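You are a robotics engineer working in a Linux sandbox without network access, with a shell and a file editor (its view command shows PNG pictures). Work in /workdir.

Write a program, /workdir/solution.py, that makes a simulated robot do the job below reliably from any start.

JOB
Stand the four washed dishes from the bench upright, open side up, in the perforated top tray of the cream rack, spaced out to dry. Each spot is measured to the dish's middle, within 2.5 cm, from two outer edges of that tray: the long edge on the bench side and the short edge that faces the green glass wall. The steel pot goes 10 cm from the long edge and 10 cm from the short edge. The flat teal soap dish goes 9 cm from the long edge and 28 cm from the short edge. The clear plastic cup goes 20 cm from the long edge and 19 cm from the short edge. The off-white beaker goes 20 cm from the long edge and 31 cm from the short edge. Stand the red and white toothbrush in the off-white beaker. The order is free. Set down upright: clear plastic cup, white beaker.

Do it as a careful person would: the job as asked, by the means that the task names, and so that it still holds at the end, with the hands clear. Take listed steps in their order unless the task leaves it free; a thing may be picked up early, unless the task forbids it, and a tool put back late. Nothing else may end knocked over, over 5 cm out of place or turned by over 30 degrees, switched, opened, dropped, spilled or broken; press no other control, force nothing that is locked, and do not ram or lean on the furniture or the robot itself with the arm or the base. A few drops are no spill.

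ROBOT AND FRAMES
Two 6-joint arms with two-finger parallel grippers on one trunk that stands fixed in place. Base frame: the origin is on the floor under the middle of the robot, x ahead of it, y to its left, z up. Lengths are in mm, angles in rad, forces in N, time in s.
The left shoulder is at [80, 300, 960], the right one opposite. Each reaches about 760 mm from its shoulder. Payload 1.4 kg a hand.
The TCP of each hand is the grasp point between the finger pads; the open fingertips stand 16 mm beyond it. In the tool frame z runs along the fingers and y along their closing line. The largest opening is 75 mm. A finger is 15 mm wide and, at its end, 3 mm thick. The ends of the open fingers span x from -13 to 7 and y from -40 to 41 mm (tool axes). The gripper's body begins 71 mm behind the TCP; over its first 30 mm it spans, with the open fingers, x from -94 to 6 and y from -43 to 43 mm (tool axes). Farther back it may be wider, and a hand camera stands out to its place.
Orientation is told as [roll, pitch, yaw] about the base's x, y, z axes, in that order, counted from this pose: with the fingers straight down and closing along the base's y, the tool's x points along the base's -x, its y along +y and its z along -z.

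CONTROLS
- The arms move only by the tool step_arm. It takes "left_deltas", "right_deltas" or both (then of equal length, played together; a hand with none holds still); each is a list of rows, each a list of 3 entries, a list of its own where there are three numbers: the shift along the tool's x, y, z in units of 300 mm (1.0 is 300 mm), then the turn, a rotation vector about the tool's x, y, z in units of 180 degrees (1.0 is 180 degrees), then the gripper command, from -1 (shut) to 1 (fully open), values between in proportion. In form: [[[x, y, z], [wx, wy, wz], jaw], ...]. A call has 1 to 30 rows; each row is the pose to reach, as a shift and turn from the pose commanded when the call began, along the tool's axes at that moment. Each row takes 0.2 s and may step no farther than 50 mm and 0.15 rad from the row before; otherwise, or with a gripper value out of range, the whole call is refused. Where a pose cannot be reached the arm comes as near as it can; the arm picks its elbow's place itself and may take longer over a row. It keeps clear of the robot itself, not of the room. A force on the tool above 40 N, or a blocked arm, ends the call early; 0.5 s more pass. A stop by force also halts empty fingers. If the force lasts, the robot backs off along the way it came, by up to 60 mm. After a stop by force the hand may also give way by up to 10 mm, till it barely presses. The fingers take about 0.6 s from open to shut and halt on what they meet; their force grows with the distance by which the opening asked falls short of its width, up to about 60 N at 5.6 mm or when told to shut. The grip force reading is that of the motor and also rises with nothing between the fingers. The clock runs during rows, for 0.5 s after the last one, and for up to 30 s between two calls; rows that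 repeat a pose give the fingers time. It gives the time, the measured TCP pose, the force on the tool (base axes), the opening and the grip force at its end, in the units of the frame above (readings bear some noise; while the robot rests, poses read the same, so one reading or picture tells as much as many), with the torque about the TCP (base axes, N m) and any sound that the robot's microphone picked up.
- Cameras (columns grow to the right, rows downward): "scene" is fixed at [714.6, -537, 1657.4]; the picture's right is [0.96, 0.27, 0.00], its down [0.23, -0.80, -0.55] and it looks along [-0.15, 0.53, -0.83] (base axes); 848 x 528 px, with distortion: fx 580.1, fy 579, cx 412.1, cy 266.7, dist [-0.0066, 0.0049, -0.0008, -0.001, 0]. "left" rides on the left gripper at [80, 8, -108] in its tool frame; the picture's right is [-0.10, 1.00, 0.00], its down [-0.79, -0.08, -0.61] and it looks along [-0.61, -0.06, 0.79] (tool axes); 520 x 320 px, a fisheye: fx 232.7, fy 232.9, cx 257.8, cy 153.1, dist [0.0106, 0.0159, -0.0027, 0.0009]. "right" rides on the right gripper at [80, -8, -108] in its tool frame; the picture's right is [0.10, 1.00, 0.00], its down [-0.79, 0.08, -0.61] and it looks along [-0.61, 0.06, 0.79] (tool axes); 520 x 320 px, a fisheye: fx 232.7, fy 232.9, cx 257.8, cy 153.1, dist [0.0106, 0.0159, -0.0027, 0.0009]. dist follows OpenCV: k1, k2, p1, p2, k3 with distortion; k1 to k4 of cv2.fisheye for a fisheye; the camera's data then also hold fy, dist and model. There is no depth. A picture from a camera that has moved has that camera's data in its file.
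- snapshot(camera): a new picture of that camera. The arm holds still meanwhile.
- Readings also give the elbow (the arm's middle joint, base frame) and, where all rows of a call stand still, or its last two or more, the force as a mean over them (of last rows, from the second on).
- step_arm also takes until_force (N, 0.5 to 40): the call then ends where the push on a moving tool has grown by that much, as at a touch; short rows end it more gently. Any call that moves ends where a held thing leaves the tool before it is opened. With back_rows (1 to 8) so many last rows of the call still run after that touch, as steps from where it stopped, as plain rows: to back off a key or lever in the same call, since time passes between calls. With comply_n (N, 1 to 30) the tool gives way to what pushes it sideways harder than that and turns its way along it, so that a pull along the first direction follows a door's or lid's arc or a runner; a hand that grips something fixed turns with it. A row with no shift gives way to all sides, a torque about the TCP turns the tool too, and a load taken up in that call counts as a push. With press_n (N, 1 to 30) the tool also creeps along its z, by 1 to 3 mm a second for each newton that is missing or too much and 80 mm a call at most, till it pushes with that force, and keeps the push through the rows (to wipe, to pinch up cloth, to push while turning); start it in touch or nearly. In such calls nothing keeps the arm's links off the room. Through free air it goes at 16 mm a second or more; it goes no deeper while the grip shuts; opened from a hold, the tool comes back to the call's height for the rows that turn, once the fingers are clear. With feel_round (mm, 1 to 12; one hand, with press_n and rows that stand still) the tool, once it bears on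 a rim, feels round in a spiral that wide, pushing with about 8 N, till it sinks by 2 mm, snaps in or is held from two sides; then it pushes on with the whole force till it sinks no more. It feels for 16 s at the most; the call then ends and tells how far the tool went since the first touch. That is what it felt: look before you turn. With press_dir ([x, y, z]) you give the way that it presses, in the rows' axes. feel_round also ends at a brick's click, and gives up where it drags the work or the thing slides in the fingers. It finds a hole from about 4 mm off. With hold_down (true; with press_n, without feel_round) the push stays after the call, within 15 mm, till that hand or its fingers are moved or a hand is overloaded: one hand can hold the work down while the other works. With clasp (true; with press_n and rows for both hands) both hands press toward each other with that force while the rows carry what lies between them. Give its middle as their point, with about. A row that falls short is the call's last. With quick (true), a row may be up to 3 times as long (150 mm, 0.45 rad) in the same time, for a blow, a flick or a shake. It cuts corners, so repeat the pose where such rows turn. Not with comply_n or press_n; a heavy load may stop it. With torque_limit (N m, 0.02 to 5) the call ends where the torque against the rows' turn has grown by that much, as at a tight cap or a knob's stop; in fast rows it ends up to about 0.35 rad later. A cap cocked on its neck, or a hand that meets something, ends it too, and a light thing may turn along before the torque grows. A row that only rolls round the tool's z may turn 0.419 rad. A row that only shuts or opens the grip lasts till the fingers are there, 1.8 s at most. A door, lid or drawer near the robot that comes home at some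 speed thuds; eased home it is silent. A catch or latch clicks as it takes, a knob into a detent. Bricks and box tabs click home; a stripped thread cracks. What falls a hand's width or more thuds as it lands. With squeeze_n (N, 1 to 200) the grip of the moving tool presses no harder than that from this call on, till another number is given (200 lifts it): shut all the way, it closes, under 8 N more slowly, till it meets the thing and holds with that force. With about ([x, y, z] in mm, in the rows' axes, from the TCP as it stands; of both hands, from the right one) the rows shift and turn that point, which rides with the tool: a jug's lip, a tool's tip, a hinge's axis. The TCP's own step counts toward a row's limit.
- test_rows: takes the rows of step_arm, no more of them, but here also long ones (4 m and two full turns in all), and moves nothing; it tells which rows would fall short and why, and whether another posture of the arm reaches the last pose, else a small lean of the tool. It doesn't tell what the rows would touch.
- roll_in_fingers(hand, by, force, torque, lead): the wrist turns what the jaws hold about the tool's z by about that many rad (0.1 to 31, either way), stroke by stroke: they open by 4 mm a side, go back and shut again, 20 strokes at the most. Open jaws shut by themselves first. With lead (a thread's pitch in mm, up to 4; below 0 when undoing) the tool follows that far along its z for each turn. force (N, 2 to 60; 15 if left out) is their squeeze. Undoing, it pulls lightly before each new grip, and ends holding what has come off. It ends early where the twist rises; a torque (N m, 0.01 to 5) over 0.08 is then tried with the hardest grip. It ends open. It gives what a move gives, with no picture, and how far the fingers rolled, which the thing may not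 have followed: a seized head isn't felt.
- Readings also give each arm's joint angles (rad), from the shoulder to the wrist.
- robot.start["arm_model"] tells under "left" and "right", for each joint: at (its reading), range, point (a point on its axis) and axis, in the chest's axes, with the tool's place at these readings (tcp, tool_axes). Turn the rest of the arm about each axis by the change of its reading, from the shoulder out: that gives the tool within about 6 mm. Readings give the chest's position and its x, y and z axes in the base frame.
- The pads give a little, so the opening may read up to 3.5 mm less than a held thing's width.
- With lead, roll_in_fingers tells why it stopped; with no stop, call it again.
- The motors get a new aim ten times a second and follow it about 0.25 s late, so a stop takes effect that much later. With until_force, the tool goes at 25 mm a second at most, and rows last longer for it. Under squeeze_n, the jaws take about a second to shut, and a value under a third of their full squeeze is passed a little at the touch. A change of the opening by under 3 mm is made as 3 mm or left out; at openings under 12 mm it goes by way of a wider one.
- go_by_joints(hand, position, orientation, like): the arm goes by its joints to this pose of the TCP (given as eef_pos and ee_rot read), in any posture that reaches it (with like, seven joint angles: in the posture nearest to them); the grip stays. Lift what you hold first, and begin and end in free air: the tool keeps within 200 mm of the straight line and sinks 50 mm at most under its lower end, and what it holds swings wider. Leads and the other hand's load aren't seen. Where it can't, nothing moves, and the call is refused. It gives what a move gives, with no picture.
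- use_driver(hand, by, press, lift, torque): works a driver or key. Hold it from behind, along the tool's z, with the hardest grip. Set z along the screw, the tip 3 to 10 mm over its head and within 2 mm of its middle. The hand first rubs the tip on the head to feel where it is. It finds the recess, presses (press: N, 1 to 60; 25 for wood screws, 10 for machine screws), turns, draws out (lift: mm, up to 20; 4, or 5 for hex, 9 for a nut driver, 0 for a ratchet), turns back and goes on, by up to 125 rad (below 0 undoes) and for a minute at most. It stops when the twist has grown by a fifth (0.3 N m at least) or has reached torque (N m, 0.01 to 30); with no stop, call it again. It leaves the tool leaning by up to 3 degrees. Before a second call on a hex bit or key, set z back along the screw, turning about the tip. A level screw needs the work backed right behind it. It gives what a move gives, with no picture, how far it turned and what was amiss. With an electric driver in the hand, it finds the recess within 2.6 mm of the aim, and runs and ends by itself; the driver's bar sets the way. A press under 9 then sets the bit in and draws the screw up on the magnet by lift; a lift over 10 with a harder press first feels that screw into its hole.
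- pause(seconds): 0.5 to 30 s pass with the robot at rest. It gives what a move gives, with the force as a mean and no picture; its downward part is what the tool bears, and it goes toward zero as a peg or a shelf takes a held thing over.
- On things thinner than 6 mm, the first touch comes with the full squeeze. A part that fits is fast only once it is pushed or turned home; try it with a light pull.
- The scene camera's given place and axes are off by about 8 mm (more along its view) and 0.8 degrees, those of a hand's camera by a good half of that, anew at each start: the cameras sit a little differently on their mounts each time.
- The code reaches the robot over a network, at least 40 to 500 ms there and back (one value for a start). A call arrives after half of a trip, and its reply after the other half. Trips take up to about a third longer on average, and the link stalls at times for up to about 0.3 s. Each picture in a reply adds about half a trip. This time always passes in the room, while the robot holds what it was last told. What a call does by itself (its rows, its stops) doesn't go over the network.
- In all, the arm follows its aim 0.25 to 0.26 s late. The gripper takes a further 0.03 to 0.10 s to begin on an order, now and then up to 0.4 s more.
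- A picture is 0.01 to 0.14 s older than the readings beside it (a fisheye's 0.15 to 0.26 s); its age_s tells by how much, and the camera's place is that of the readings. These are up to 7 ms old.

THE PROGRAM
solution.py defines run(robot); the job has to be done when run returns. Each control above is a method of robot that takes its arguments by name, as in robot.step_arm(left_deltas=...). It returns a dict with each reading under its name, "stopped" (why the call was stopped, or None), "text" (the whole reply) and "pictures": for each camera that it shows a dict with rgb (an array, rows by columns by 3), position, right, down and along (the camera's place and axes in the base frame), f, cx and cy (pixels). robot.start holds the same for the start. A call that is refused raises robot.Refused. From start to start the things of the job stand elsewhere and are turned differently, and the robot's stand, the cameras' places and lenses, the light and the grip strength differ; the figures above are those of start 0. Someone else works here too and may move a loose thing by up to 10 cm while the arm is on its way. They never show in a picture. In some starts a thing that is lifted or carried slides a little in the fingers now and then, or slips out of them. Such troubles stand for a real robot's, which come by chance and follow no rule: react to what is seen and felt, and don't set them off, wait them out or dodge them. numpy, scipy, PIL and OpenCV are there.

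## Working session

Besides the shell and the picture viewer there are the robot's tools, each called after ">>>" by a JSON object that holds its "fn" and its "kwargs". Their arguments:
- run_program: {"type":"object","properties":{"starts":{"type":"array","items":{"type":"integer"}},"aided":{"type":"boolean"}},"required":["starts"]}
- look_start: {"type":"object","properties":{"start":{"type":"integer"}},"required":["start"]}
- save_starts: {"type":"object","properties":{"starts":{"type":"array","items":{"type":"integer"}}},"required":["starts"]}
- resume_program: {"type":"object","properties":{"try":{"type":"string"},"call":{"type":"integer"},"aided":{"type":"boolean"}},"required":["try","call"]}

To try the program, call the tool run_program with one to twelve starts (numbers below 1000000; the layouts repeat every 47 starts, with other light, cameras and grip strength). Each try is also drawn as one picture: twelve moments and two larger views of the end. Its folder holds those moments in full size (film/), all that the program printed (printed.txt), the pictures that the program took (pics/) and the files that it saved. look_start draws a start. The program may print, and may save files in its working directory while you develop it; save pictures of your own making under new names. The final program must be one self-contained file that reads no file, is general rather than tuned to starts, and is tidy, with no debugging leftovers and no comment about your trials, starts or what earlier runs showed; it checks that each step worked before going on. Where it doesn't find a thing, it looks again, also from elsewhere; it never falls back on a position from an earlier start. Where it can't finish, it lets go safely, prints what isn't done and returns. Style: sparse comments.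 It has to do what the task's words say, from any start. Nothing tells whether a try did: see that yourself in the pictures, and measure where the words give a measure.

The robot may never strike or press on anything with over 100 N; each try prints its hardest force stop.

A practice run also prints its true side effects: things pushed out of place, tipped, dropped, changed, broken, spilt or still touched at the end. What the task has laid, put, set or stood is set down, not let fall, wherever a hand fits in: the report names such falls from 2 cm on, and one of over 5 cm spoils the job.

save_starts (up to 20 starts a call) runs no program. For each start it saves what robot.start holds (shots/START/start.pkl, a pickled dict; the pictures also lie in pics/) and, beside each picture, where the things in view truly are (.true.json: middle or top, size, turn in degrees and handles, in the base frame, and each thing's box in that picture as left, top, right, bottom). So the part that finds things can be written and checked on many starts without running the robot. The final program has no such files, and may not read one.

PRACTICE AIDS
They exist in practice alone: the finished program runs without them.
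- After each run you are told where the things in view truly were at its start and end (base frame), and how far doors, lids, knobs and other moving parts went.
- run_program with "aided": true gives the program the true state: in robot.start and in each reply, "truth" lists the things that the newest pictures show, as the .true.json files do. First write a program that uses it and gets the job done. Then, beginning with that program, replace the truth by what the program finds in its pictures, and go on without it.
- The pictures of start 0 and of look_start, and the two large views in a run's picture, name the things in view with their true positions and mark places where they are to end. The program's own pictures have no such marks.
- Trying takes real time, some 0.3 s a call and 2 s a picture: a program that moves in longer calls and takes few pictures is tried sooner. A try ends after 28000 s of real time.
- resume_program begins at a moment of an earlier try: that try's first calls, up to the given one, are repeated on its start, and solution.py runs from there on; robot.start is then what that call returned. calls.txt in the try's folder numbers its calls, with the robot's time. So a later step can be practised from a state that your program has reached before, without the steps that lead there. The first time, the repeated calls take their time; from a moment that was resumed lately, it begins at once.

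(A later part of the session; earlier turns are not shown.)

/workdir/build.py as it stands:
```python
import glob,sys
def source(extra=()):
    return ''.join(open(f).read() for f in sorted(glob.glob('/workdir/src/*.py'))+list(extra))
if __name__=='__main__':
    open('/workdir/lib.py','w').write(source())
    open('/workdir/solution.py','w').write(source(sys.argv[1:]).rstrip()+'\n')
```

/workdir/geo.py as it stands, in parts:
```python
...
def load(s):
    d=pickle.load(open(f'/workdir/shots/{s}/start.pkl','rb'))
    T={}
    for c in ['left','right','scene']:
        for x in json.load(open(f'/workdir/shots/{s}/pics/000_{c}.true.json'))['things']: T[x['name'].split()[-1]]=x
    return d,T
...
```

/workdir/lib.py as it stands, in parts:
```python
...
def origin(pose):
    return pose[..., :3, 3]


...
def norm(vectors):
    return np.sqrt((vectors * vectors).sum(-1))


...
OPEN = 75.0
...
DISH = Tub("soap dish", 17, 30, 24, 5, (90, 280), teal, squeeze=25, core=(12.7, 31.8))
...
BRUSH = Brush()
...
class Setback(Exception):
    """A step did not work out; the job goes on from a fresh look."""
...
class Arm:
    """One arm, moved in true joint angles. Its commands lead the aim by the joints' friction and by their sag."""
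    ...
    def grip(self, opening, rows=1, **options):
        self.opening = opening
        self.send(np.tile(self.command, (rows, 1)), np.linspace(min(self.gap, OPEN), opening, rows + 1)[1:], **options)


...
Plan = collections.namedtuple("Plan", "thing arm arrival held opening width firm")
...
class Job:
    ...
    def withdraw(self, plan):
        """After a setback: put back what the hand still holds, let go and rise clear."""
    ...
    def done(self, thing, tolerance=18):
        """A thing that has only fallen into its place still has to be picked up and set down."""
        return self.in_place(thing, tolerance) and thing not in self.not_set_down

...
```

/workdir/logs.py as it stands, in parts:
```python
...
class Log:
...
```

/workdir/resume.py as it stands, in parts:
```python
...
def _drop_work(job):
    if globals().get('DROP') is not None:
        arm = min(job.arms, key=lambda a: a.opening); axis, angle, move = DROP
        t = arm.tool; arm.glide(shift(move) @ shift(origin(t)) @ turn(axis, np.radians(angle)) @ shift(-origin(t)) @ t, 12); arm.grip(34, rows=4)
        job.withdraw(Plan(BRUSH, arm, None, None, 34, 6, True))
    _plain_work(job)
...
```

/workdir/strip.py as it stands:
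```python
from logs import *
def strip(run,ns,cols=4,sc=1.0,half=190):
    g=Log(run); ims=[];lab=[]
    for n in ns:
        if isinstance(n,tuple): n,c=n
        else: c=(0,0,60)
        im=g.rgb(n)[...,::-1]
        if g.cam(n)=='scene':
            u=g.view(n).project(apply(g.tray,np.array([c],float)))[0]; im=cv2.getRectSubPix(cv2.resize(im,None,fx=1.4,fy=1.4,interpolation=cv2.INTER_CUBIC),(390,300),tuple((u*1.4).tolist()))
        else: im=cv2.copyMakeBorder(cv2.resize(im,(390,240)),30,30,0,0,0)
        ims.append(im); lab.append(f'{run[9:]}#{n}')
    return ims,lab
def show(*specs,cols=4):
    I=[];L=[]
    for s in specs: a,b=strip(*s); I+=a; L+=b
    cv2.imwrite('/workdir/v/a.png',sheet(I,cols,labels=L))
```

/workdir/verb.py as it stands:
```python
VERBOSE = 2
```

```bash
cd /workdir && cut -c1-190 runs/054_start5349/dbg.txt | head -70; python3 - <<'E'
from strip import *
g=Log('054_start5349'); ns=[n for n,(k,kw,r) in g.calls.items() if k=='snapshot'][:16]
show(('054_start5349',[(n,(-60,110,90)) for n in ns]))
E
```

```text
#1    send 6 miss [-0.4  0.5 -2.9] F [0.3, -0.7, 2.1] gap 6.3
#2    send 4 miss [-0.4  0.5 -4.9] F [-2.8, -1.6, 1.4] gap 34.0
#2 grip 34 gap 34.0 F 0.0 miss [-0.4  0.5 -4.9]
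#3    send 4 miss [-0.4  0.5 -4.9] F [-2.5, -0.4, 0.3] gap 34.0
#3 grip 34 gap 34.0 F 0.0 miss [-0.4  0.5 -4.9]
#4    send 2 miss [ 0.  -0.1 -3.1] F [7.5, 2.6, 1.2] gap 34.0
#5    send 4 miss [-2.  -0.6 -1.2] F [5.0, 1.0, 1.1] gap 34.0
#6    send 16 miss [-3.3  1.6 -1.2] F [4.0, -3.8, 4.3] gap 34.0
#7 unchanged 0.59 [-0.0, 0.0, 0.0]
#7 locate toothbrush  stayed 0.00 False
#8    send 15 miss [ 2.6 -0.9  1.4] F [-12.1, -6.3, -5.6] gap 34.0
#9 locate toothbrush hand stayed 0.00 False
#10    send 15 miss [2.9 0.7 0.8] F [3.5, -1.5, 3.1] gap 34.0
#11    send 10 miss [ 1.1 -5.2  0.6] F [2.7, -0.1, 2.7] gap 34.0
#12 locate toothbrush hand stayed 0.00 ([-68.0, 124.0, 84.0], 'upright', np.False_, 'surprise', False)
#13    send 10 miss [1.6 4.2 0.6] F [-0.2, 0.7, -2.9] gap 34.0
#13 SURVEY [('dish', [49.0, 86.0, 0.0], 'err [-0.3 -0.7  0.5] tilt 0/0'), ('beaker', [-58.0, 114.0, 0.0], 'err [ 1.1 -0.1 -0.8] tilt 0/0'), ('pot', [288.0, -209.0, -20.0], 'err [-0.   1.4 -0
#13 PLAN toothbrush ('right', 'firm True open 34 place 1.8 tilt 63 askew 0', [-27.0, 2.0, -3.0])
#14    send 18 miss [-0.8  0.2  1.3] F [0.4, 0.4, -0.4] gap 34.0
#15    send 7 miss [ 3.3  1.5 -0.9] F [-7.6, -2.8, -1.2] gap 34.0
#17 fit 2 toothbrush q 0.58 seen 21 ev 9.7 moved [-3.6 -0.5  1.8  1.6  0.1 -2.9] err [-0.4 -4.5  1.8] tilt 28/28
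#18    send 3 miss [-0.7  1.7 -1.9] F [4.6, 0.9, 0.0] gap 34.0
#20 fit 2 toothbrush q 0.53 seen 23 ev 9.5 moved [-1.1 -0.4  0.1 -0.  -0.5  0.1] err [-0.6 -3.9  2.8] tilt 28/28
#21    send 2 miss [-2.5 -0.  -4.3] F [5.2, 0.8, 2.3] gap 34.0
#22    send 1 miss [-1.7 -0.6 -4.3] F [-0.2, 0.6, -0.6] gap 34.0
#23    send 1 miss [-1.  -0.5 -1. ] F [-1.2, -0.6, -2.1] gap 34.0
#24    send 4 miss [ 0.6 -0.1  0.7] F [0.3, -1.6, 1.7] gap 34.0
#25    send 1 miss [ 0.4  0.  -1.9] F [-2.4, -1.3, 1.2] gap 5.9
#25 grip 0 gap 5.9 F 28.5 miss [ 0.4  0.  -1.9]
#26    send 23 miss [ 0.9  0.3 -0.5] F [1.2, -0.5, -2.0] gap 5.9
#28 fit 2 toothbrush q 0.81 seen 48 ev 33.2 moved [-2.8 -0.8  1.6  0.2 -0.1  1.3] err [ 0.5 -3.2  3.2] tilt 28/28
#28 fit 2 toothbrush q 0.82 seen 48 ev 33.4 moved [-3.3 -0.7  1.5  0.6 -0.   1.4] err [ 0.4 -3.2  3.7] tilt 28/28
#28 unchanged 0.64 [-58.0, 114.0, 42.0]
#29    send 18 miss [-0.5 -1.8 -0.5] F [5.7, 5.3, 3.0] gap 5.9
#30    send 6 miss [-1.5 -0.7 -0. ] F [3.1, 2.3, 1.0] gap 5.9
#32 fit 2 toothbrush q 0.87 seen 41 ev 30.6 moved [-1.2 -0.3  2.6  0.9  1.4  1.4] err [-1.3  2.   6.3] tilt 16/18
#32 fit 2 toothbrush q 0.87 seen 41 ev 30.9 moved [-1.4  0.   3.1  5.1  1.1  1.2] err [-0.8  2.4  6.3] tilt 16/17
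#32 unchanged 0.63 [-58.0, 114.0, 42.0]
#33    send 2 miss [-4.  -0.3  0.4] F [1.3, 2.6, 2.4] gap 5.9
#34    send 1 miss [-1.5 -1.2  1.9] F [-0.8, -1.3, -0.6] gap 5.9
#35    send 1 miss [-1.3 -0.2  2.5] F [-1.7, -3.3, -0.6] gap 5.9
#36    send 1 miss [-0.2  0.3 -1.4] F [-1.5, -2.6, 0.1] gap 5.9
#37    send 8 miss [ 1.3 -0.2  0.9] F [0.7, -1.1, 2.2] gap 5.9
#38    send 5 miss [ 0.3 -0.3 -0.3] F [0.0, -1.6, 3.1] gap 5.9
#39    send 2 miss [1.7 1.4 6.5] F [-0.5, -0.4, 3.9] gap 5.9
#40    send 1 miss [ 0.3 -0.7  0.6] F [-0.1, 0.4, 1.9] gap 5.9
#40 down [2.  0.7 7.1]
#41    send 4 miss [-0.4 -0.7 -0.2] F [0.6, 0.9, 1.7] gap 34.0
#41 grip 34 gap 34.0 F 0.0 miss [-0.4 -0.7 -0.2]
#42    send 3 miss [ 0.3 -0.7 -2.5] F [1.7, 3.1, -0.9] gap 34.0
#43    send 6 miss [-0.7  0.1  1.9] F [3.0, 3.5, -3.1] gap 34.0
#44    send 16 miss [-0.2  0.5 -0.7] F [-3.6, 3.2, -4.6] gap 34.0
#45 SURVEY [('dish', [49.0, 86.0, 0.0], 'err [-0.3 -0.7  0.5] tilt 0/0'), ('beaker', [-56.0, 118.0, 0.0], 'err [ 0.8 -0.1 -0.8] tilt 0/0'), ('pot', [288.0, -209.0, -20.0], 'err [-0.1  1.5 -0
#45 PLAN steel pot ('right', 'firm True open 48.56 place 0.0 tilt 30 askew 0', [-32.0, 58.0, 41.0])
#46    send 10 miss [ 2.1  1.8 -0. ] F [-11.1, -0.2, -4.3] gap 48.1
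#47    send 5 miss [-0.2 -1.   0. ] F [-12.7, -2.0, -1.4] gap 48.1
#49 fit 1 steel pot q 0.38 seen 22 ev 5.5 moved [-5.6 -2.3 -2.6  0.   0.   0. ] err [-5.7 -0.9 -2.8] tilt 0/0
#50    send 3 miss [-2.4  0.9 -2.2] F [-1.7, -1.0, 1.1] gap 48.1
#52 fit 1 steel pot q 0.41 seen 26 ev 7.4 moved [ 0.   0.2 -1.   0.   0.   0. ] err [-5.7 -0.7 -3.8] tilt 0/0
#53    send 3 miss [2.2 1.2 0.6] F [-14.7, -3.0, -0.4] gap 48.1
#54    send 1 miss [2.3 2.1 1. ] F [-2.5, -0.3, 0.7] gap 48.1
#55    send 1 miss [ 0.8  1.2 -0.6] F [5.7, 1.3, 1.0] gap 48.1
#56    send 3 miss [-2.7 -0.3 -2.3] F [-6.3, -0.4, -0.9] gap 48.1
#57    send 1 miss [3.9 0.5 0.7] F [2.3, 0.5, 0.7] gap 48.1
#58    send 1 miss [-0.4 -0.7 -4.1] F [-9.5, -1.7, -1.5] gap 48.1
#59    send 1 miss [-1.3 -0.  -2. ] F [-5.4, -1.0, -1.9] gap 48.1
#60    send 1 miss [ 0.7 -0.2  0.3] F [1.0, 0.8, 0.4] gap 7.0
#60 grip 0 gap 7.0 F 53.7 miss [ 0.7 -0.2  0.3]
#61    send 9 miss [ -8.9   0.  -15.8] F [-0.7, -0.1, -4.1] gap 7.0
#62    send 4 miss [-1.2  2.1  0.4] F [4.1, 1.4, -1.9] gap 7.0
```

View /workdir/v/a.png

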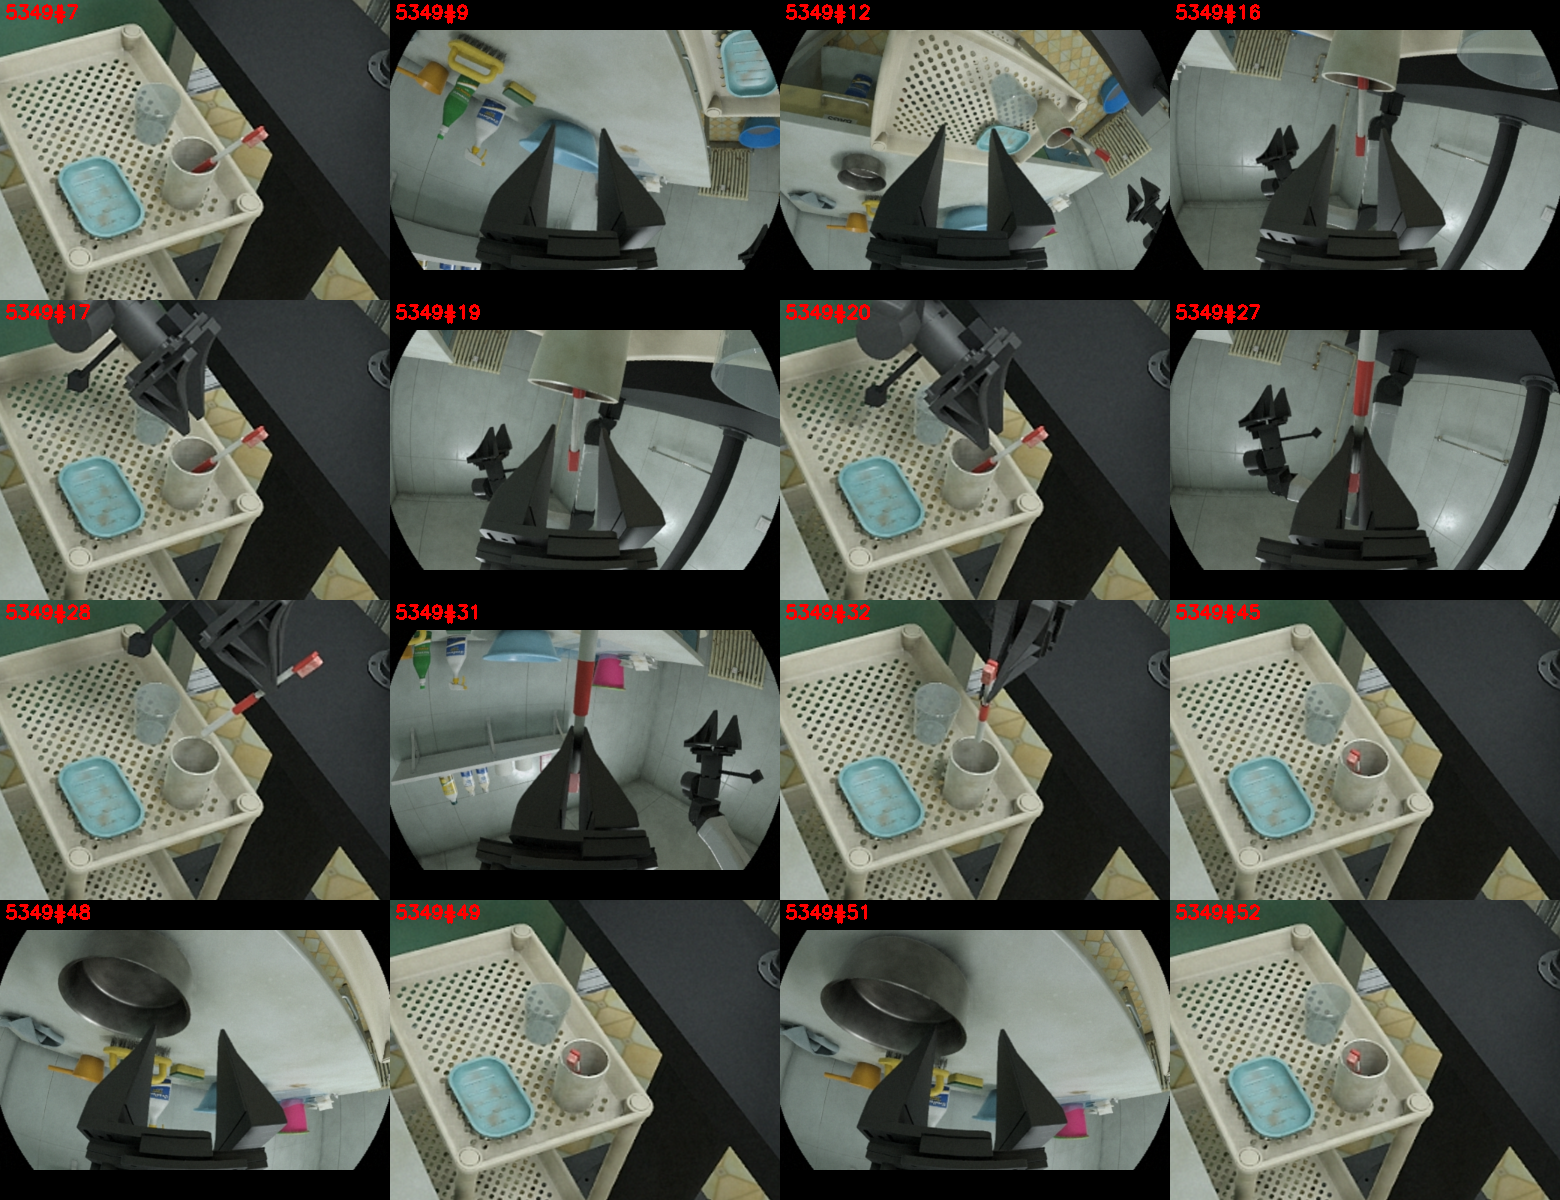

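```bash
cd /workdir && python3 - <<'E'
s=open('resume.py').read()
s=s.replace("arm.grip(34, rows=4)\n        job.withdraw(Plan(BRUSH, arm, None, None, 34, 6, True))","arm.grip(OPENING, rows=1)\n        job.withdraw(Plan(BRUSH, arm, None, None, OPENING, 6, True))")
open('resume.py','w').write(s)
E
for r in 5496 5692 5741; do echo $r; grep -E 'PLAN|fit 2|down' runs/047_start$r/dbg.txt | cut -c1-60 | awk '{k=$1} k!=p {printf "%s %s %s %s | ", $1,$2,$3,$4} {p=k}'; echo; done
cat > res_cfg.py <<'E'
RES = ('047_start5496', 56)
ROUNDS = 1
DROP = (2, 0, (0, 0, 0))
OPENING = 31
FALLEN = ('dish',)
E
```

```text
5496
#36 PLAN soap dish | #52 fit 2 soap | #56 fit 2 soap | #64 down [ 1.9 | #69 PLAN clear cup | #82 fit 2 clear | #86 fit 2 clear | #91 down [ 2.7 | #96 PLAN beaker ('left', | #111 fit 2 beaker | #115 fit 2 beaker | #121 down [ 4.2 | #126 PLAN toothbrush ('right', | #130 fit 2 toothbrush | #133 fit 2 toothbrush | #138 down [ 2.6 | #142 fit 2 toothbrush | #146 fit 2 toothbrush | #157 down [-0.9 1.5 | #162 PLAN steel pot | #177 fit 2 steel | #181 fit 2 steel | #190 down [ 4. | 
5692
#36 PLAN soap dish | #49 fit 2 soap | #53 fit 2 soap | #58 down [ 1.9 | #63 PLAN clear cup | #76 fit 2 clear | #80 fit 2 clear | #85 down [2.9 1.9 | #90 PLAN beaker ('left', | #104 fit 2 beaker | #108 fit 2 beaker | #113 down [ 1.7 | #118 PLAN toothbrush ('right', | #122 fit 2 toothbrush | #125 fit 2 toothbrush | #131 down [ 1.9 | #135 fit 2 toothbrush | #139 fit 2 toothbrush | #147 down [ 0.6 | #152 PLAN steel pot | #167 fit 2 steel | #171 fit 2 steel | #177 down [ 2.2 | 
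5741
#36 PLAN soap dish | #49 fit 2 soap | #53 fit 2 soap | #58 down [ 1.1 | #63 PLAN clear cup | #76 fit 2 clear | #80 fit 2 clear | #86 down [3.6 2.5 | #91 PLAN beaker ('left', | #105 fit 2 beaker | #109 fit 2 beaker | #117 down [ 0.7 | #122 PLAN toothbrush ('right', | #126 fit 2 toothbrush | #129 fit 2 toothbrush | #138 down [ 2.1 | #142 fit 2 toothbrush | #146 fit 2 toothbrush | #152 down [-0.7 1.1 | #157 PLAN steel pot | #171 fit 2 steel | #175 fit 2 steel | #182 down [ 4.4 | 
```

```bash
cd /workdir && cat > droptest.py <<'E'

# ================= dev only: let go of each dish once just above its spot; at the far diagonal layout use the corner pinch
import inspect
_let_go = set(); _plain_down = Arm.touch_down
def _down(arm, tool, beyond):
    far = origin(JOB.tray)[1] < -150
    if arm.load and arm.load[0] is not BRUSH and arm.load[0] not in _let_go and not far:
        thing = arm.load[0]; _let_go.add(thing); arm.load = None
        arm.grip(OPEN if arm.gap > 40 else 31)
        raise Setback(f'TEST: let go of the {thing.name}')
    _plain_down(arm, tool, beyond)
Arm.touch_down = _down
_plain_rim = rim_grasps
def rim_grasps(tub):
    ways = _plain_rim(tub)
    if tub is DISH and origin(JOB.tray)[1] < -150 and not JOB.failed:
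        p = abs(origin(ways.shut)[:, :2]) - tub.core; p = np.maximum(p, 0); p /= norm(p)[:, None] + 1e-9
        ways = ways._replace(cost=ways.cost - 28 * p[:, 0] * p[:, 1])
    return ways
E
python3 build.py verb.py dbg.py droptest.py
```

```text
(no output)
```

>>> {"fn": "run_program", "kwargs": {"starts": [9434,5496,5300,5741], "aided": true}}

```text
start 9434: the program ran to its end; ended at 315 s after 198 calls; force stops 0; side effects: none; picture: runs/055_start9434/film.png
truly, at the start (base frame, mm): steel pot middle [507.0, -521.0, 826.0], turned -135.0 degrees; top rack tray top [453.0, -170.0, 820.0], turned -135.0 degrees; soap dish middle [815.0, -177.0, 808.0], turned -135.0 degrees; clear dosing cup middle [592.0, -394.0, 835.0], turned -135.0 degrees; white beaker middle [769.0, -365.0, 843.0], turned -46.0 degrees; old toothbrush middle [649.0, -362.0, 805.0], turned -135.0 degrees; yellow bench drawer middle [500.0, -637.0, 669.0], slid to 0.0 (shut 0.0, open 330.0)
truly, at the end (base frame, mm): steel pot middle [415.0, -256.0, 846.0], turned -93.0 degrees; top rack tray top [453.0, -170.0, 820.0], turned -135.0 degrees; soap dish middle [550.0, -137.0, 828.0], turned -137.0 degrees; clear dosing cup middle [407.0, -123.0, 855.0], turned -135.0 degrees; white beaker middle [497.0, -37.0, 863.0], turned -87.0 degrees; old toothbrush middle [478.0, -30.0, 905.0], turned -141.0 degrees
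truly, parts that move: yellow bench drawer slides from 0 (shut) to 330 (open) mm: 0 at the start, 0 to 0 on the way, 0 at the end; green bench drawer slides from 0 (shut) to 330 (open) mm: 0 at the start, 0 to 0 on the way, 0 at the end
#198 Everything is in place.
#198 time 422 cpu 59

start 5496: the program ran to its end; ended at 584 s after 320 calls; force stops 0; side effects: soap dish was let fall 4 cm into its place; picture: runs/055_start5496/film.png
truly, at the start (base frame, mm): steel pot middle [678.0, -210.0, 826.0], turned -90.0 degrees; top rack tray top [390.0, 0.0, 820.0], turned -90.0 degrees; soap dish middle [585.0, 118.0, 808.0], turned -90.0 degrees; clear dosing cup middle [647.0, -60.0, 835.0], turned -90.0 degrees; white beaker middle [705.0, 108.0, 843.0], turned -102.0 degrees; old toothbrush middle [665.0, 3.0, 805.0], turned -90.0 degrees; yellow bench drawer middle [754.0, -297.0, 669.0], slid to 0.0 (shut 0.0, open 330.0); green bench drawer middle [754.0, 250.0, 669.0], slid to 0.0 (shut 0.0, open 330.0)
truly, at the end (base frame, mm): steel pot middle [424.0, -92.0, 846.0], turned -27.0 degrees; top rack tray top [390.0, 0.0, 820.0], turned -90.0 degrees; soap dish middle [435.0, 89.0, 828.0], turned -50.0 degrees; clear dosing cup middle [327.0, 3.0, 855.0], turned -146.0 degrees; white beaker middle [320.0, 123.0, 863.0], turned -176.0 degrees; old toothbrush middle [307.0, 140.0, 904.0], turned -130.0 degrees
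truly, parts that move: yellow bench drawer slides from 0 (shut) to 330 (open) mm: 0 at the start, 0 to 0 on the way, 0 at the end; green bench drawer slides from 0 (shut) to 330 (open) mm: 0 at the start, 0 to 0 on the way, 0 at the end; frosted sliding door slides from 0 (shut) to 650 (open) mm: 650 at the start, 650 to 650 on the way, 650 at the end
#58 TEST: let go of the soap dish
#102 the steel pot has been moved
#127 TEST: let go of the clear cup
#186 TEST: let go of the beaker
#280 TEST: let go of the steel pot
#282 the right arm is held up by something
#320 Everything is in place.
#320 time 894 cpu 135

start 5300: the program ran to its end; ended at 703 s after 341 calls; force stops 0; side effects: white beaker was let fall 4 cm into its place; picture: runs/055_start5300/film.png
truly, at the start (base frame, mm): steel pot middle [804.0, 154.0, 826.0], turned -45.0 degrees; top rack tray top [453.0, 99.0, 820.0], turned -45.0 degrees; soap dish middle [565.0, 564.0, 808.0], turned -45.0 degrees; clear dosing cup middle [677.0, 239.0, 835.0], turned -45.0 degrees; white beaker middle [622.0, 454.0, 843.0], turned -126.0 degrees; old toothbrush middle [645.0, 296.0, 805.0], turned -45.0 degrees; green bench drawer middle [533.0, 533.0, 669.0], slid to 0.0 (shut 0.0, open 330.0)
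truly, at the end (base frame, mm): steel pot middle [542.0, 58.0, 846.0], turned -75.0 degrees; top rack tray top [453.0, 99.0, 820.0], turned -45.0 degrees; soap dish middle [423.0, 191.0, 828.0], turned -47.0 degrees; clear dosing cup middle [406.0, 48.0, 855.0], turned -22.0 degrees; white beaker middle [328.0, 137.0, 863.0], turned -144.0 degrees; old toothbrush middle [346.0, 149.0, 904.0], turned 128.0 degrees; green bench drawer middle [533.0, 533.0, 669.0], slid to 0.0 (shut 0.0, open 330.0)
truly, parts that move: green bench drawer slides from 0 (shut) to 330 (open) mm: 0 at the start, 0 to 0 on the way, 0 at the end; yellow bench drawer slides from 0 (shut) to 330 (open) mm: 0 at the start, 0 to 0 on the way, 0 at the end
#58 TEST: let go of the soap dish
#115 TEST: let go of the clear cup
#179 TEST: let go of the beaker
#194 the beaker has been moved
#303 TEST: let go of the steel pot
#341 Everything is in place.
#341 time 990 cpu 159

start 5741: the program ran to its end; ended at 508 s after 318 calls; force stops 0; side effects: none; picture: runs/055_start5741/film.png
truly, at the start (base frame, mm): steel pot middle [678.0, -260.0, 826.0], turned -90.0 degrees; top rack tray top [390.0, -50.0, 820.0], turned -90.0 degrees; soap dish middle [708.0, 211.0, 808.0], turned -90.0 degrees; clear dosing cup middle [647.0, -110.0, 835.0], turned -90.0 degrees; white beaker middle [703.0, 34.0, 843.0], turned 105.0 degrees; old toothbrush middle [665.0, -47.0, 805.0], turned -90.0 degrees; yellow bench drawer middle [754.0, -347.0, 669.0], slid to 0.0 (shut 0.0, open 330.0); green bench drawer middle [754.0, 200.0, 669.0], slid to 0.0 (shut 0.0, open 330.0)
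truly, at the end (base frame, mm): steel pot middle [428.0, -140.0, 846.0], turned -136.0 degrees; top rack tray top [390.0, -50.0, 820.0], turned -90.0 degrees; soap dish middle [437.0, 44.0, 828.0], turned -90.0 degrees; clear dosing cup middle [327.0, -48.0, 855.0], turned -93.0 degrees; white beaker middle [325.0, 66.0, 863.0], turned 38.0 degrees; old toothbrush middle [332.0, 43.0, 902.0], turned 80.0 degrees; frosted sliding door middle [61.0, -777.0, 1021.0], slid to 650.0 (shut 0.0, open 650.0)
truly, parts that move: yellow bench drawer slides from 0 (shut) to 330 (open) mm: 0 at the start, 0 to 0 on the way, 0 at the end; green bench drawer slides from 0 (shut) to 330 (open) mm: 0 at the start, 0 to 0 on the way, 0 at the end; frosted sliding door slides from 0 (shut) to 650 (open) mm: 650 at the start, 650 to 650 on the way, 650 at the end
#60 TEST: let go of the soap dish
#117 TEST: let go of the clear cup
#175 TEST: let go of the beaker
#215 the toothbrush has been moved
#275 TEST: let go of the steel pot
#318 Everything is in place.
#318 time 723 cpu 126
```

```bash
cd /workdir; grep -v ' send ' runs/055_start5496/dbg.txt | awk -F'[# ]' '$2>=50 && $2<=104' | cut -c1-230; echo; grep -v ' send ' runs/055_start5300/dbg.txt | awk -F'[# ]' '$2>=175 && $2<=250' | cut -c1-260; echo; grep -E 'PLAN soap|grip 0' runs/055_start9434/dbg.txt | head -2;  grep -v ' send ' runs/055_start5496/dbg.txt | awk -F'[# ]' '$2>=275' | cut -c1-200
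```

```text
#51 fit 2 soap dish q 0.56 seen 51 ev 21.9 moved [-1.7 -4.2  1.7 -6.7 -0.7 -0.8] err [ 0.1 -2.8  3.1] tilt 6/7
#51 fit 2 soap dish q 0.57 seen 51 ev 22.0 moved [-1.7 -4.4  1.5 -7.2 -0.3 -0.9] err [ 0.1 -2.9  2.9] tilt 6/7
#55 fit 2 soap dish q 0.58 seen 51 ev 23.0 moved [-0.7  0.5  0.9 -0.5 -0.2  0.3] err [ 0.1 -0.8 -0.3] tilt 2/1
#55 fit 2 soap dish q 0.59 seen 51 ev 23.1 moved [-0.8  0.7  1.1 -0.5 -0.2  0.5] err [-0.1 -0.8 -0.2] tilt 2/1
#57 grip 31 gap 30.8 F 0.1 miss [0.7 0.3 1.1]
#58 TEST: let go of the soap dish
#59 grip 31 gap 30.8 F 0.0 miss [0.8 0.2 1.2]
#63 locate soap dish  stayed 0.00 ([44.0, 88.0, 0.0], 'upright', np.True_, 'surprise', np.True_)
#65 agreed soap dish 0.53 [47.0, 88.0, 0.0] True
#65 agreed soap dish 0.3 [45.0, 77.0, 0.0] True
#65 agreed soap dish 0.53 [31.0, 95.0, 0.0] True
#65 agreed soap dish 0.56 [44.0, 88.0, 0.0] True
#65 agreed soap dish 0.25 [32.0, 80.0, 0.0] True
#65 locate soap dish hand stayed 0.00 ([44.0, 88.0, 0.0], 'upright', np.True_, 'surprise', np.True_)
#66 SURVEY [('dish', [44.0, 88.0, 0.0], 'err [-0.4 -0.7  0.5] tilt 0/0'), ('beaker', [315.0, 108.0, -20.0], 'err [-0.2  0.2 -0.8] tilt 0/0'), ('pot', [287.0, -210.0, -20.0], 'err [-0.8 -0.1 -0.2] tilt 0/0'), ('toothbrush', [275.0,
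#66 PLAN soap dish ('right', 'firm True open 31 place 0.0 tilt 19 askew 0', [-42.0, -6.0, 22.0])
#70 fit 1 soap dish q 0.65 seen 28 ev 15.1 moved [-0.3  2.8  2.4  0.   0.  -0.9] err [-3.   0.4  2.9] tilt 0/0
#73 fit 1 soap dish q 0.64 seen 28 ev 14.8 moved [-0.1  0.4  0.   0.   0.   0.7] err [-3.4  0.6  2.9] tilt 0/0
#77 grip 0 gap 2.2 F 23.2 miss [ 0.1  2.  -2.2]
#80 fit 2 soap dish q 0.65 seen 29 ev 15.5 moved [ 1.1 -1.5  4.3 -0.6 -5.8 -0.5] err [-0.1  1.2  0.6] tilt 5/5
#80 fit 2 soap dish q 0.65 seen 29 ev 15.6 moved [ 1.3 -1.5  3.9 -0.5 -6.4 -0.5] err [0.  1.3 0.3] tilt 5/6
#84 fit 2 soap dish q 0.62 seen 38 ev 18.8 moved [ 1.1 -0.3 -1.8  0.3 -1.3  0.7] err [-0.5  3.3 -0.5] tilt 1/2
#84 fit 2 soap dish q 0.62 seen 38 ev 18.8 moved [ 1.4 -0.3 -2.2  0.5 -1.7  0.7] err [-0.4  3.4 -0.9] tilt 1/2
#93 down [ 2.4  1.3 -1.9]
#94 grip 31 gap 30.8 F 0.0 miss [-1.8 -2.1 -2.9]
#98 SURVEY [('dish', [45.0, 89.0, 0.0], 'err [-0.3  0.4  0.5] tilt 0/0'), ('beaker', [315.0, 108.0, -20.0], 'err [-0.2  0.2 -0.8] tilt 0/0'), ('pot', [287.0, -210.0, -20.0], 'err [-0.8 -0.3 -0.2] tilt 0/0'), ('toothbrush', [274.0,
#98 PLAN clear cup ('right', 'firm True open 75.0 place 0.0 tilt 45 askew 0', [-0.0, -1.0, 40.0])
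#102 unchanged -0.15 [287.0, -210.0, 6.0]
#102 the steel pot has been moved
#103 grip 75.0 gap 75.0 F 0.1 miss [1.3 1.8 2.2]

#176 fit 2 beaker q 0.44 seen 28 ev 8.7 moved [ 0.7 -0.8 -0.  -0.5  0.1 -1.1] err [-0.3  0.4  0.1] tilt 1/0
#176 fit 2 beaker q 0.44 seen 28 ev 8.7 moved [ 0.7 -0.8 -0.  -0.5  0.2 -1.9] err [-0.3  0.4  0.1] tilt 1/0
#178 grip 75.0 gap 75.0 F 0.0 miss [ 0.8 -1.   0.4]
#179 TEST: let go of the beaker
#180 grip 75.0 gap 75.0 F 0.1 miss [ 1.  -1.2  0.5]
#184 locate beaker  stayed 0.00 ([-64.0, 109.0, 0.0], 'upright', np.True_, 'surprise', np.True_)
#186 agreed beaker 0.24 [96.0, 199.0, 26.0] False
#186 agreed beaker 0.24 [-64.0, 109.0, 0.0] True
#186 agreed beaker 0.25 [-124.0, 137.0, 26.0] False
#186 agreed beaker 0.23 [-49.0, 89.0, 26.0] False
#186 locate beaker hand stayed 0.03 False
#189 agreed beaker 0.36 [-64.0, 109.0, 0.0] True
#189 agreed beaker 0.3 [-124.0, 137.0, 26.0] False
#189 agreed beaker 0.32 [-49.0, 89.0, 26.0] False
#189 locate beaker hand stayed 0.00 ([-64.0, 109.0, 0.0], 'upright', np.True_, 'surprise', np.True_)
#190 SURVEY [('dish', [43.0, 88.0, 0.0], 'err [-0.5  1.4  0.5] tilt 0/0'), ('beaker', [-64.0, 109.0, 0.0], 'err [16.3 23.5 -0.8] tilt 0/0'), ('pot', [287.0, -210.0, -20.0], 'err [-0.1 -0.6 -0.2] tilt 0/0'), ('toothbrush', [274.0, 1.0, -20.0], 'err [-1.4  0.   
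#190 PLAN beaker ('left', 'firm True open 75.0 place 0.0 tilt 0 askew 0', [0.0, 0.0, 54.0])
#194 unchanged 0.12 [-64.0, 109.0, 42.0]
#194 the beaker has been moved
#195 grip 75.0 gap 75.0 F 0.1 miss [-1.9 -0.2 -2.4]
#199 locate beaker  stayed 0.17 ([-83.0, 85.0, 0.0], 'upright', np.True_, 'surprise', np.True_)
#201 agreed beaker 0.42 [-81.0, 85.0, 0.0] True
#201 agreed beaker 0.06 [-111.0, -54.0, 0.0] True
#201 agreed beaker 0.24 [-111.0, -1.0, 0.0] True
#201 agreed beaker 0.05 [-54.0, -108.0, 26.0] False
#201 agreed beaker 0.16 [-54.0, -36.0, 26.0] False
#201 agreed beaker 0.06 [-139.0, -130.0, 26.0] False
#201 agreed beaker 0.42 [-83.0, 85.0, 0.0] True
#201 agreed beaker 0.29 [-144.0, 111.0, 26.0] False
#201 agreed beaker 0.31 [-57.0, 91.0, 26.0] False
#201 agreed beaker 0.21 [-139.0, 128.0, 26.0] False
#201 locate beaker hand stayed 0.12 ([-81.0, 85.0, 0.0], 'upright', np.True_, 'surprise', np.True_)
#202 SURVEY [('dish', [43.0, 88.0, 0.0], 'err [-0.5  1.4  0.5] tilt 0/0'), ('beaker', [-81.0, 85.0, 0.0], 'err [-0.9 -0.6 -0.8] tilt 0/0'), ('pot', [287.0, -210.0, -20.0], 'err [-0.1 -0.5 -0.2] tilt 0/0'), ('toothbrush', [274.0, 1.0, -20.0], 'err [-1.5  0.   0
#202 PLAN beaker ('left', 'firm True open 75.0 place 0.1 tilt 25 askew 0', [0.0, 0.0, 54.0])
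#206 fit 1 beaker q 0.64 seen 16 ev 8.8 moved [-2.5  0.9 -3.2  0.   0.   0. ] err [-3.3  0.3 -3.9] tilt 0/0
#209 fit 1 beaker q 0.63 seen 16 ev 8.7 moved [0.2 0.3 0.5 0.  0.  0. ] err [-3.2  0.6 -3.4] tilt 0/0
#215 grip 0 gap 57.7 F 16.1 miss [-0.9  0.2 -3.2]
#218 fit 2 beaker q 0.46 seen 33 ev 10.7 moved [-3.2 -2.1  6.1 -0.6  3.1 -1.1] err [-4.7 -1.   1.1] tilt 1/4
#218 fit 2 beaker q 0.48 seen 23 ev 8.2 moved [ 4.3 -0.9  7.8  0.3 -1.9 -2.7] err [-0.8 -0.4  2.8] tilt 1/2
#222 fit 2 beaker q 0.47 seen 14 ev 5.1 moved [ 5.7  2.2  2.1  1.4 -2.7  0.9] err [-2.1  1.6  2.1] tilt 4/3
#222 fit 2 beaker q 0.46 seen 14 ev 5.0 moved [ 4.   8.1  3.   5.8 -2.3 -0.6] err [-2.   4.6  2.7] tilt 4/6
#227 down [-1.1  0.8  2.8]
#228 grip 75.0 gap 74.8 F 0.1 miss [-0.7 -0.5  1. ]
#232 SURVEY [('dish', [43.0, 88.0, 0.0], 'err [-0.5  1.4  0.5] tilt 0/0'), ('beaker', [-69.0, 118.0, 0.0], 'err [-2.8 -1.  -0.8] tilt 0/0'), ('pot', [287.0, -210.0, -20.0], 'err [-0.1 -0.6 -0.2] tilt 0/0'), ('toothbrush', [274.0, 1.0, -20.0], 'err [-1.4 -0.   
#232 PLAN toothbrush ('left', 'firm True open 34 place 3.6 tilt 28 askew 0', [-32.0, 0.0, 18.0])
#236 fit 2 toothbrush q 0.70 seen 25 ev 14.7 moved [ 1.1  1.8 -1.3  0.   0.   0.5] err [-0.3  1.8 -1.3] tilt 90/90
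#239 fit 2 toothbrush q 0.65 seen 26 ev 14.0 moved [ 3.7  1.5 -1.   0.   0.   0.1] err [ 3.4  3.2 -2.3] tilt 90/90
#244 down [ 1.2 -0.5  1.9]
#245 grip 0 gap 6.2 F 26.6 miss [1.2 0.9 0.2]
#248 fit 2 toothbrush q 0.77 seen 35 ev 22.5 moved [ 1.9 -1.3 -2.2 -1.4  0.9 -0.6] err [ 6.2  0.6 -1.4] tilt 90/90
#248 fit 2 toothbrush q 0.77 seen 34 ev 22.6 moved [ 1.9 -1.6 -2.4 -3.6  1.2 -0.5] err [ 6.2  0.5 -1.6] tilt 90/89

#36 PLAN soap dish ('right', 'firm True open 31 place 0.0 tilt 52 askew 30', [-24.0, -65.0, 20.0])
#49 grip 0 gap 2.0 F 27.3 miss [1.3 1.3 0.4]
#277 fit 2 steel pot q 0.42 seen 47 ev 13.0 moved [ 7.   4.5 -3.6  4.2 -1.1  1.9] err [-1.7  1.3  0. ] tilt 4/4
#277 fit 2 steel pot q 0.43 seen 46 ev 13.5 moved [ 7.8  4.3 -4.7  4.1 -2.2  0.5] err [-1.4  1.5 -1. ] tilt 4/4
#279 grip 31 gap 30.8 F 0.0 miss [6.4 4.7 8.2]
#280 TEST: let go of the steel pot
#281 grip 48.56 gap 48.8 F 0.1 miss [ 8.7  7.  11.6]
#282 the right arm is held up by something
#284 unchanged 0.6 [-0.0, 0.0, 0.0]
#284 locate steel pot  stayed 0.00 ([38.0, -90.0, 0.0], 'upright', np.True_, 'surprise', np.True_)
#286 agreed steel pot 0.42 [32.0, -91.0, 0.0] True
#286 agreed steel pot 0.41 [38.0, -90.0, 0.0] True
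#286 locate steel pot hand stayed 0.00 ([32.0, -91.0, 0.0], 'upright', np.True_, 'surprise', np.True_)
#287 SURVEY [('dish', [45.0, 89.0, 0.0], 'err [-0.4  0.1  0.5] tilt 0/0'), ('beaker', [-70.0, 122.0, 0.0], 'err [ 0.4 -0.7 -0.8] tilt 0/0'), ('pot', [32.0, -91.0, 0.0], 'err [-4.4 -2.5 -0.2] tilt 0/0'
#287 PLAN steel pot ('right', 'firm True open 48.56 place 0.0 tilt 4 askew 0', [-64.0, -17.0, 39.0])
#291 fit 1 steel pot q 0.47 seen 23 ev 8.1 moved [ 1.7  3.1 -2.3  0.   0.   0. ] err [-2.7  0.6 -2.5] tilt 0/0
#294 fit 1 steel pot q 0.44 seen 23 ev 7.2 moved [-0.1  0.7 -0.   0.   0.   0. ] err [-2.8  1.3 -2.6] tilt 0/0
#297 grip 0 gap 7.2 F 51.9 miss [ 2.8  2.2 -0.3]
#301 fit 2 steel pot q 0.43 seen 42 ev 12.1 moved [-0.2 -9.1 -4.3 -0.5  0.9 -2.2] err [ 1.   1.2 -4.7] tilt 2/1
#301 fit 2 steel pot q 0.43 seen 41 ev 12.0 moved [-1.5 -9.  -3.9 -0.3  1.3  2.6] err [-0.1  1.2 -4.4] tilt 2/1
#305 fit 2 steel pot q 0.46 seen 40 ev 12.9 moved [-0.9 -0.5  0.1 -0.6  0.8  0.8] err [ 0.4  1.2 -4.1] tilt 1/1
#305 fit 2 steel pot q 0.46 seen 40 ev 12.9 moved [-0.9 -0.5  0.1 -0.6  0.8  0.8] err [ 0.4  1.2 -4.1] tilt 1/1
#315 down [-0.1  0.6 -4.6]
#316 grip 48.56 gap 48.0 F 0.1 miss [5.1 3.6 1.1]
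#320 SURVEY [('dish', [45.0, 89.0, 0.0], 'err [-0.4  0.   0.5] tilt 0/0'), ('beaker', [-70.0, 123.0, 0.0], 'err [ 0.4 -0.4 -0.8] tilt 0/0'), ('pot', [34.0, -92.0, 0.0], 'err [ 0.  -0.4 -0.2] tilt 0/0'
#320 Everything is in place.
#320 time 894 cpu 135
```

```bash
cd /workdir; cat > droptest.py <<'E'

# ================= dev only: force the corner pinch on the dish at the first try
_plain_rim = rim_grasps
def rim_grasps(tub):
    ways = _plain_rim(tub)
    if tub is DISH and not JOB.failed:
        ways = ways._replace(cost=ways.cost + 100 * (norm(origin(ways.shut)[:, :2] - [-39, -46]) > 6))
    return ways
_plain_next = Job.next_plan
Job.next_plan = lambda job: None if job.done(DISH) else _plain_next(job)
E
python3 build.py verb.py dbg.py droptest.py
```

```text
(no output)
```

>>> {"fn": "run_program", "kwargs": {"starts": [9434,34,81,128], "aided": true}}

```text
start 9434: the program ran to its end; ended at 219 s after 132 calls; force stops 0; side effects: none; picture: runs/056_start9434/film.png
truly, at the start (base frame, mm): steel pot middle [507.0, -521.0, 826.0], turned -135.0 degrees; top rack tray top [453.0, -170.0, 820.0], turned -135.0 degrees; soap dish middle [815.0, -177.0, 808.0], turned -135.0 degrees; clear dosing cup middle [592.0, -394.0, 835.0], turned -135.0 degrees; white beaker middle [769.0, -365.0, 843.0], turned -46.0 degrees; old toothbrush middle [649.0, -362.0, 805.0], turned -135.0 degrees; yellow bench drawer middle [500.0, -637.0, 669.0], slid to 0.0 (shut 0.0, open 330.0)
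truly, at the end (base frame, mm): steel pot middle [507.0, -521.0, 826.0], turned -135.0 degrees; top rack tray top [453.0, -170.0, 820.0], turned -135.0 degrees; soap dish middle [550.0, -133.0, 828.0], turned -157.0 degrees; clear dosing cup middle [592.0, -394.0, 835.0], turned -135.0 degrees; white beaker middle [734.0, -319.0, 843.0], turned -47.0 degrees; old toothbrush middle [649.0, -362.0, 805.0], turned -135.0 degrees
truly, parts that move: yellow bench drawer slides from 0 (shut) to 330 (open) mm: 0 at the start, 0 to 0 on the way, 0 at the end; green bench drawer slides from 0 (shut) to 330 (open) mm: 0 at the start, 0 to 0 on the way, 0 at the end
#40 the beaker has been moved
#59 STOPPED stopped in row 3 (right hand): the held thing left the tool; the commanded pose is now the measured one
#59 the right arm was stopped: stopped in row 3 (right hand): the held thing left the tool; the commanded pose is now the measured one
#94 the soap dish is not where it seemed to be
#132 Not done: clear cup, beaker, toothbrush, steel pot
#132 time 322 cpu 41

start 34: the program ran to its end; ended at 144 s after 69 calls; force stops 0; side effects: none; picture: runs/056_start34/film.png
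truly, at the start (base frame, mm): steel pot middle [507.0, -521.0, 826.0], turned -135.0 degrees; top rack tray top [453.0, -170.0, 820.0], turned -135.0 degrees; soap dish middle [815.0, -177.0, 808.0], turned -135.0 degrees; clear dosing cup middle [592.0, -394.0, 835.0], turned -135.0 degrees; white beaker middle [769.0, -365.0, 843.0], turned -46.0 degrees; old toothbrush middle [649.0, -362.0, 805.0], turned -135.0 degrees; yellow bench drawer middle [500.0, -637.0, 669.0], slid to 0.0 (shut 0.0, open 330.0)
truly, at the end (base frame, mm): steel pot middle [507.0, -521.0, 826.0], turned -135.0 degrees; top rack tray top [453.0, -170.0, 820.0], turned -135.0 degrees; soap dish middle [549.0, -134.0, 828.0], turned -136.0 degrees; clear dosing cup middle [592.0, -394.0, 835.0], turned -135.0 degrees; white beaker middle [769.0, -365.0, 843.0], turned -46.0 degrees; old toothbrush middle [649.0, -362.0, 805.0], turned -135.0 degrees; yellow bench drawer middle [500.0, -637.0, 669.0], slid to 0.0 (shut 0.0, open 330.0)
truly, parts that move: yellow bench drawer slides from 0 (shut) to 330 (open) mm: 0 at the start, 0 to 0 on the way, 0 at the end; green bench drawer slides from 0 (shut) to 330 (open) mm: 0 at the start, 0 to 0 on the way, 0 at the end
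#69 Not done: clear cup, beaker, toothbrush, steel pot
#69 time 176 cpu 19

start 81: the program ran to its end; ended at 165 s after 86 calls; force stops 0; side effects: none; picture: runs/056_start81/film.png
truly, at the start (base frame, mm): steel pot middle [507.0, -521.0, 826.0], turned -135.0 degrees; top rack tray top [453.0, -170.0, 820.0], turned -135.0 degrees; soap dish middle [815.0, -177.0, 808.0], turned -135.0 degrees; clear dosing cup middle [592.0, -394.0, 835.0], turned -135.0 degrees; white beaker middle [769.0, -365.0, 843.0], turned -46.0 degrees; old toothbrush middle [649.0, -362.0, 805.0], turned -135.0 degrees; yellow bench drawer middle [500.0, -637.0, 669.0], slid to 0.0 (shut 0.0, open 330.0)
truly, at the end (base frame, mm): steel pot middle [507.0, -521.0, 826.0], turned -135.0 degrees; top rack tray top [453.0, -170.0, 820.0], turned -135.0 degrees; soap dish middle [548.0, -139.0, 828.0], turned 154.0 degrees; clear dosing cup middle [592.0, -394.0, 835.0], turned -135.0 degrees; white beaker middle [769.0, -365.0, 843.0], turned -46.0 degrees; old toothbrush middle [649.0, -362.0, 805.0], turned -135.0 degrees; yellow bench drawer middle [500.0, -637.0, 669.0], slid to 0.0 (shut 0.0, open 330.0)
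truly, parts that move: yellow bench drawer slides from 0 (shut) to 330 (open) mm: 0 at the start, 0 to 0 on the way, 0 at the end; green bench drawer slides from 0 (shut) to 330 (open) mm: 0 at the start, 0 to 0 on the way, 0 at the end
#50 the fingers missed the soap dish
#86 Not done: clear cup, beaker, toothbrush, steel pot
#86 time 210 cpu 23

start 128: the program ran to its end; ended at 122 s after 71 calls; force stops 0; side effects: none; picture: runs/056_start128/film.png
truly, at the start (base frame, mm): steel pot middle [507.0, -521.0, 826.0], turned -135.0 degrees; top rack tray top [453.0, -170.0, 820.0], turned -135.0 degrees; soap dish middle [815.0, -177.0, 808.0], turned -135.0 degrees; clear dosing cup middle [592.0, -394.0, 835.0], turned -135.0 degrees; white beaker middle [769.0, -365.0, 843.0], turned -46.0 degrees; old toothbrush middle [649.0, -362.0, 805.0], turned -135.0 degrees; yellow bench drawer middle [500.0, -637.0, 669.0], slid to 0.0 (shut 0.0, open 330.0)
truly, at the end (base frame, mm): steel pot middle [507.0, -521.0, 826.0], turned -135.0 degrees; top rack tray top [453.0, -170.0, 820.0], turned -135.0 degrees; soap dish middle [547.0, -140.0, 828.0], turned -136.0 degrees; clear dosing cup middle [592.0, -394.0, 835.0], turned -135.0 degrees; white beaker middle [769.0, -365.0, 843.0], turned -46.0 degrees; old toothbrush middle [649.0, -362.0, 805.0], turned -135.0 degrees; yellow bench drawer middle [500.0, -637.0, 669.0], slid to 0.0 (shut 0.0, open 330.0)
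truly, parts that move: yellow bench drawer slides from 0 (shut) to 330 (open) mm: 0 at the start, 0 to 0 on the way, 0 at the end; green bench drawer slides from 0 (shut) to 330 (open) mm: 0 at the start, 0 to 0 on the way, 0 at the end
#71 Not done: clear cup, beaker, toothbrush, steel pot
#71 time 163 cpu 20
```

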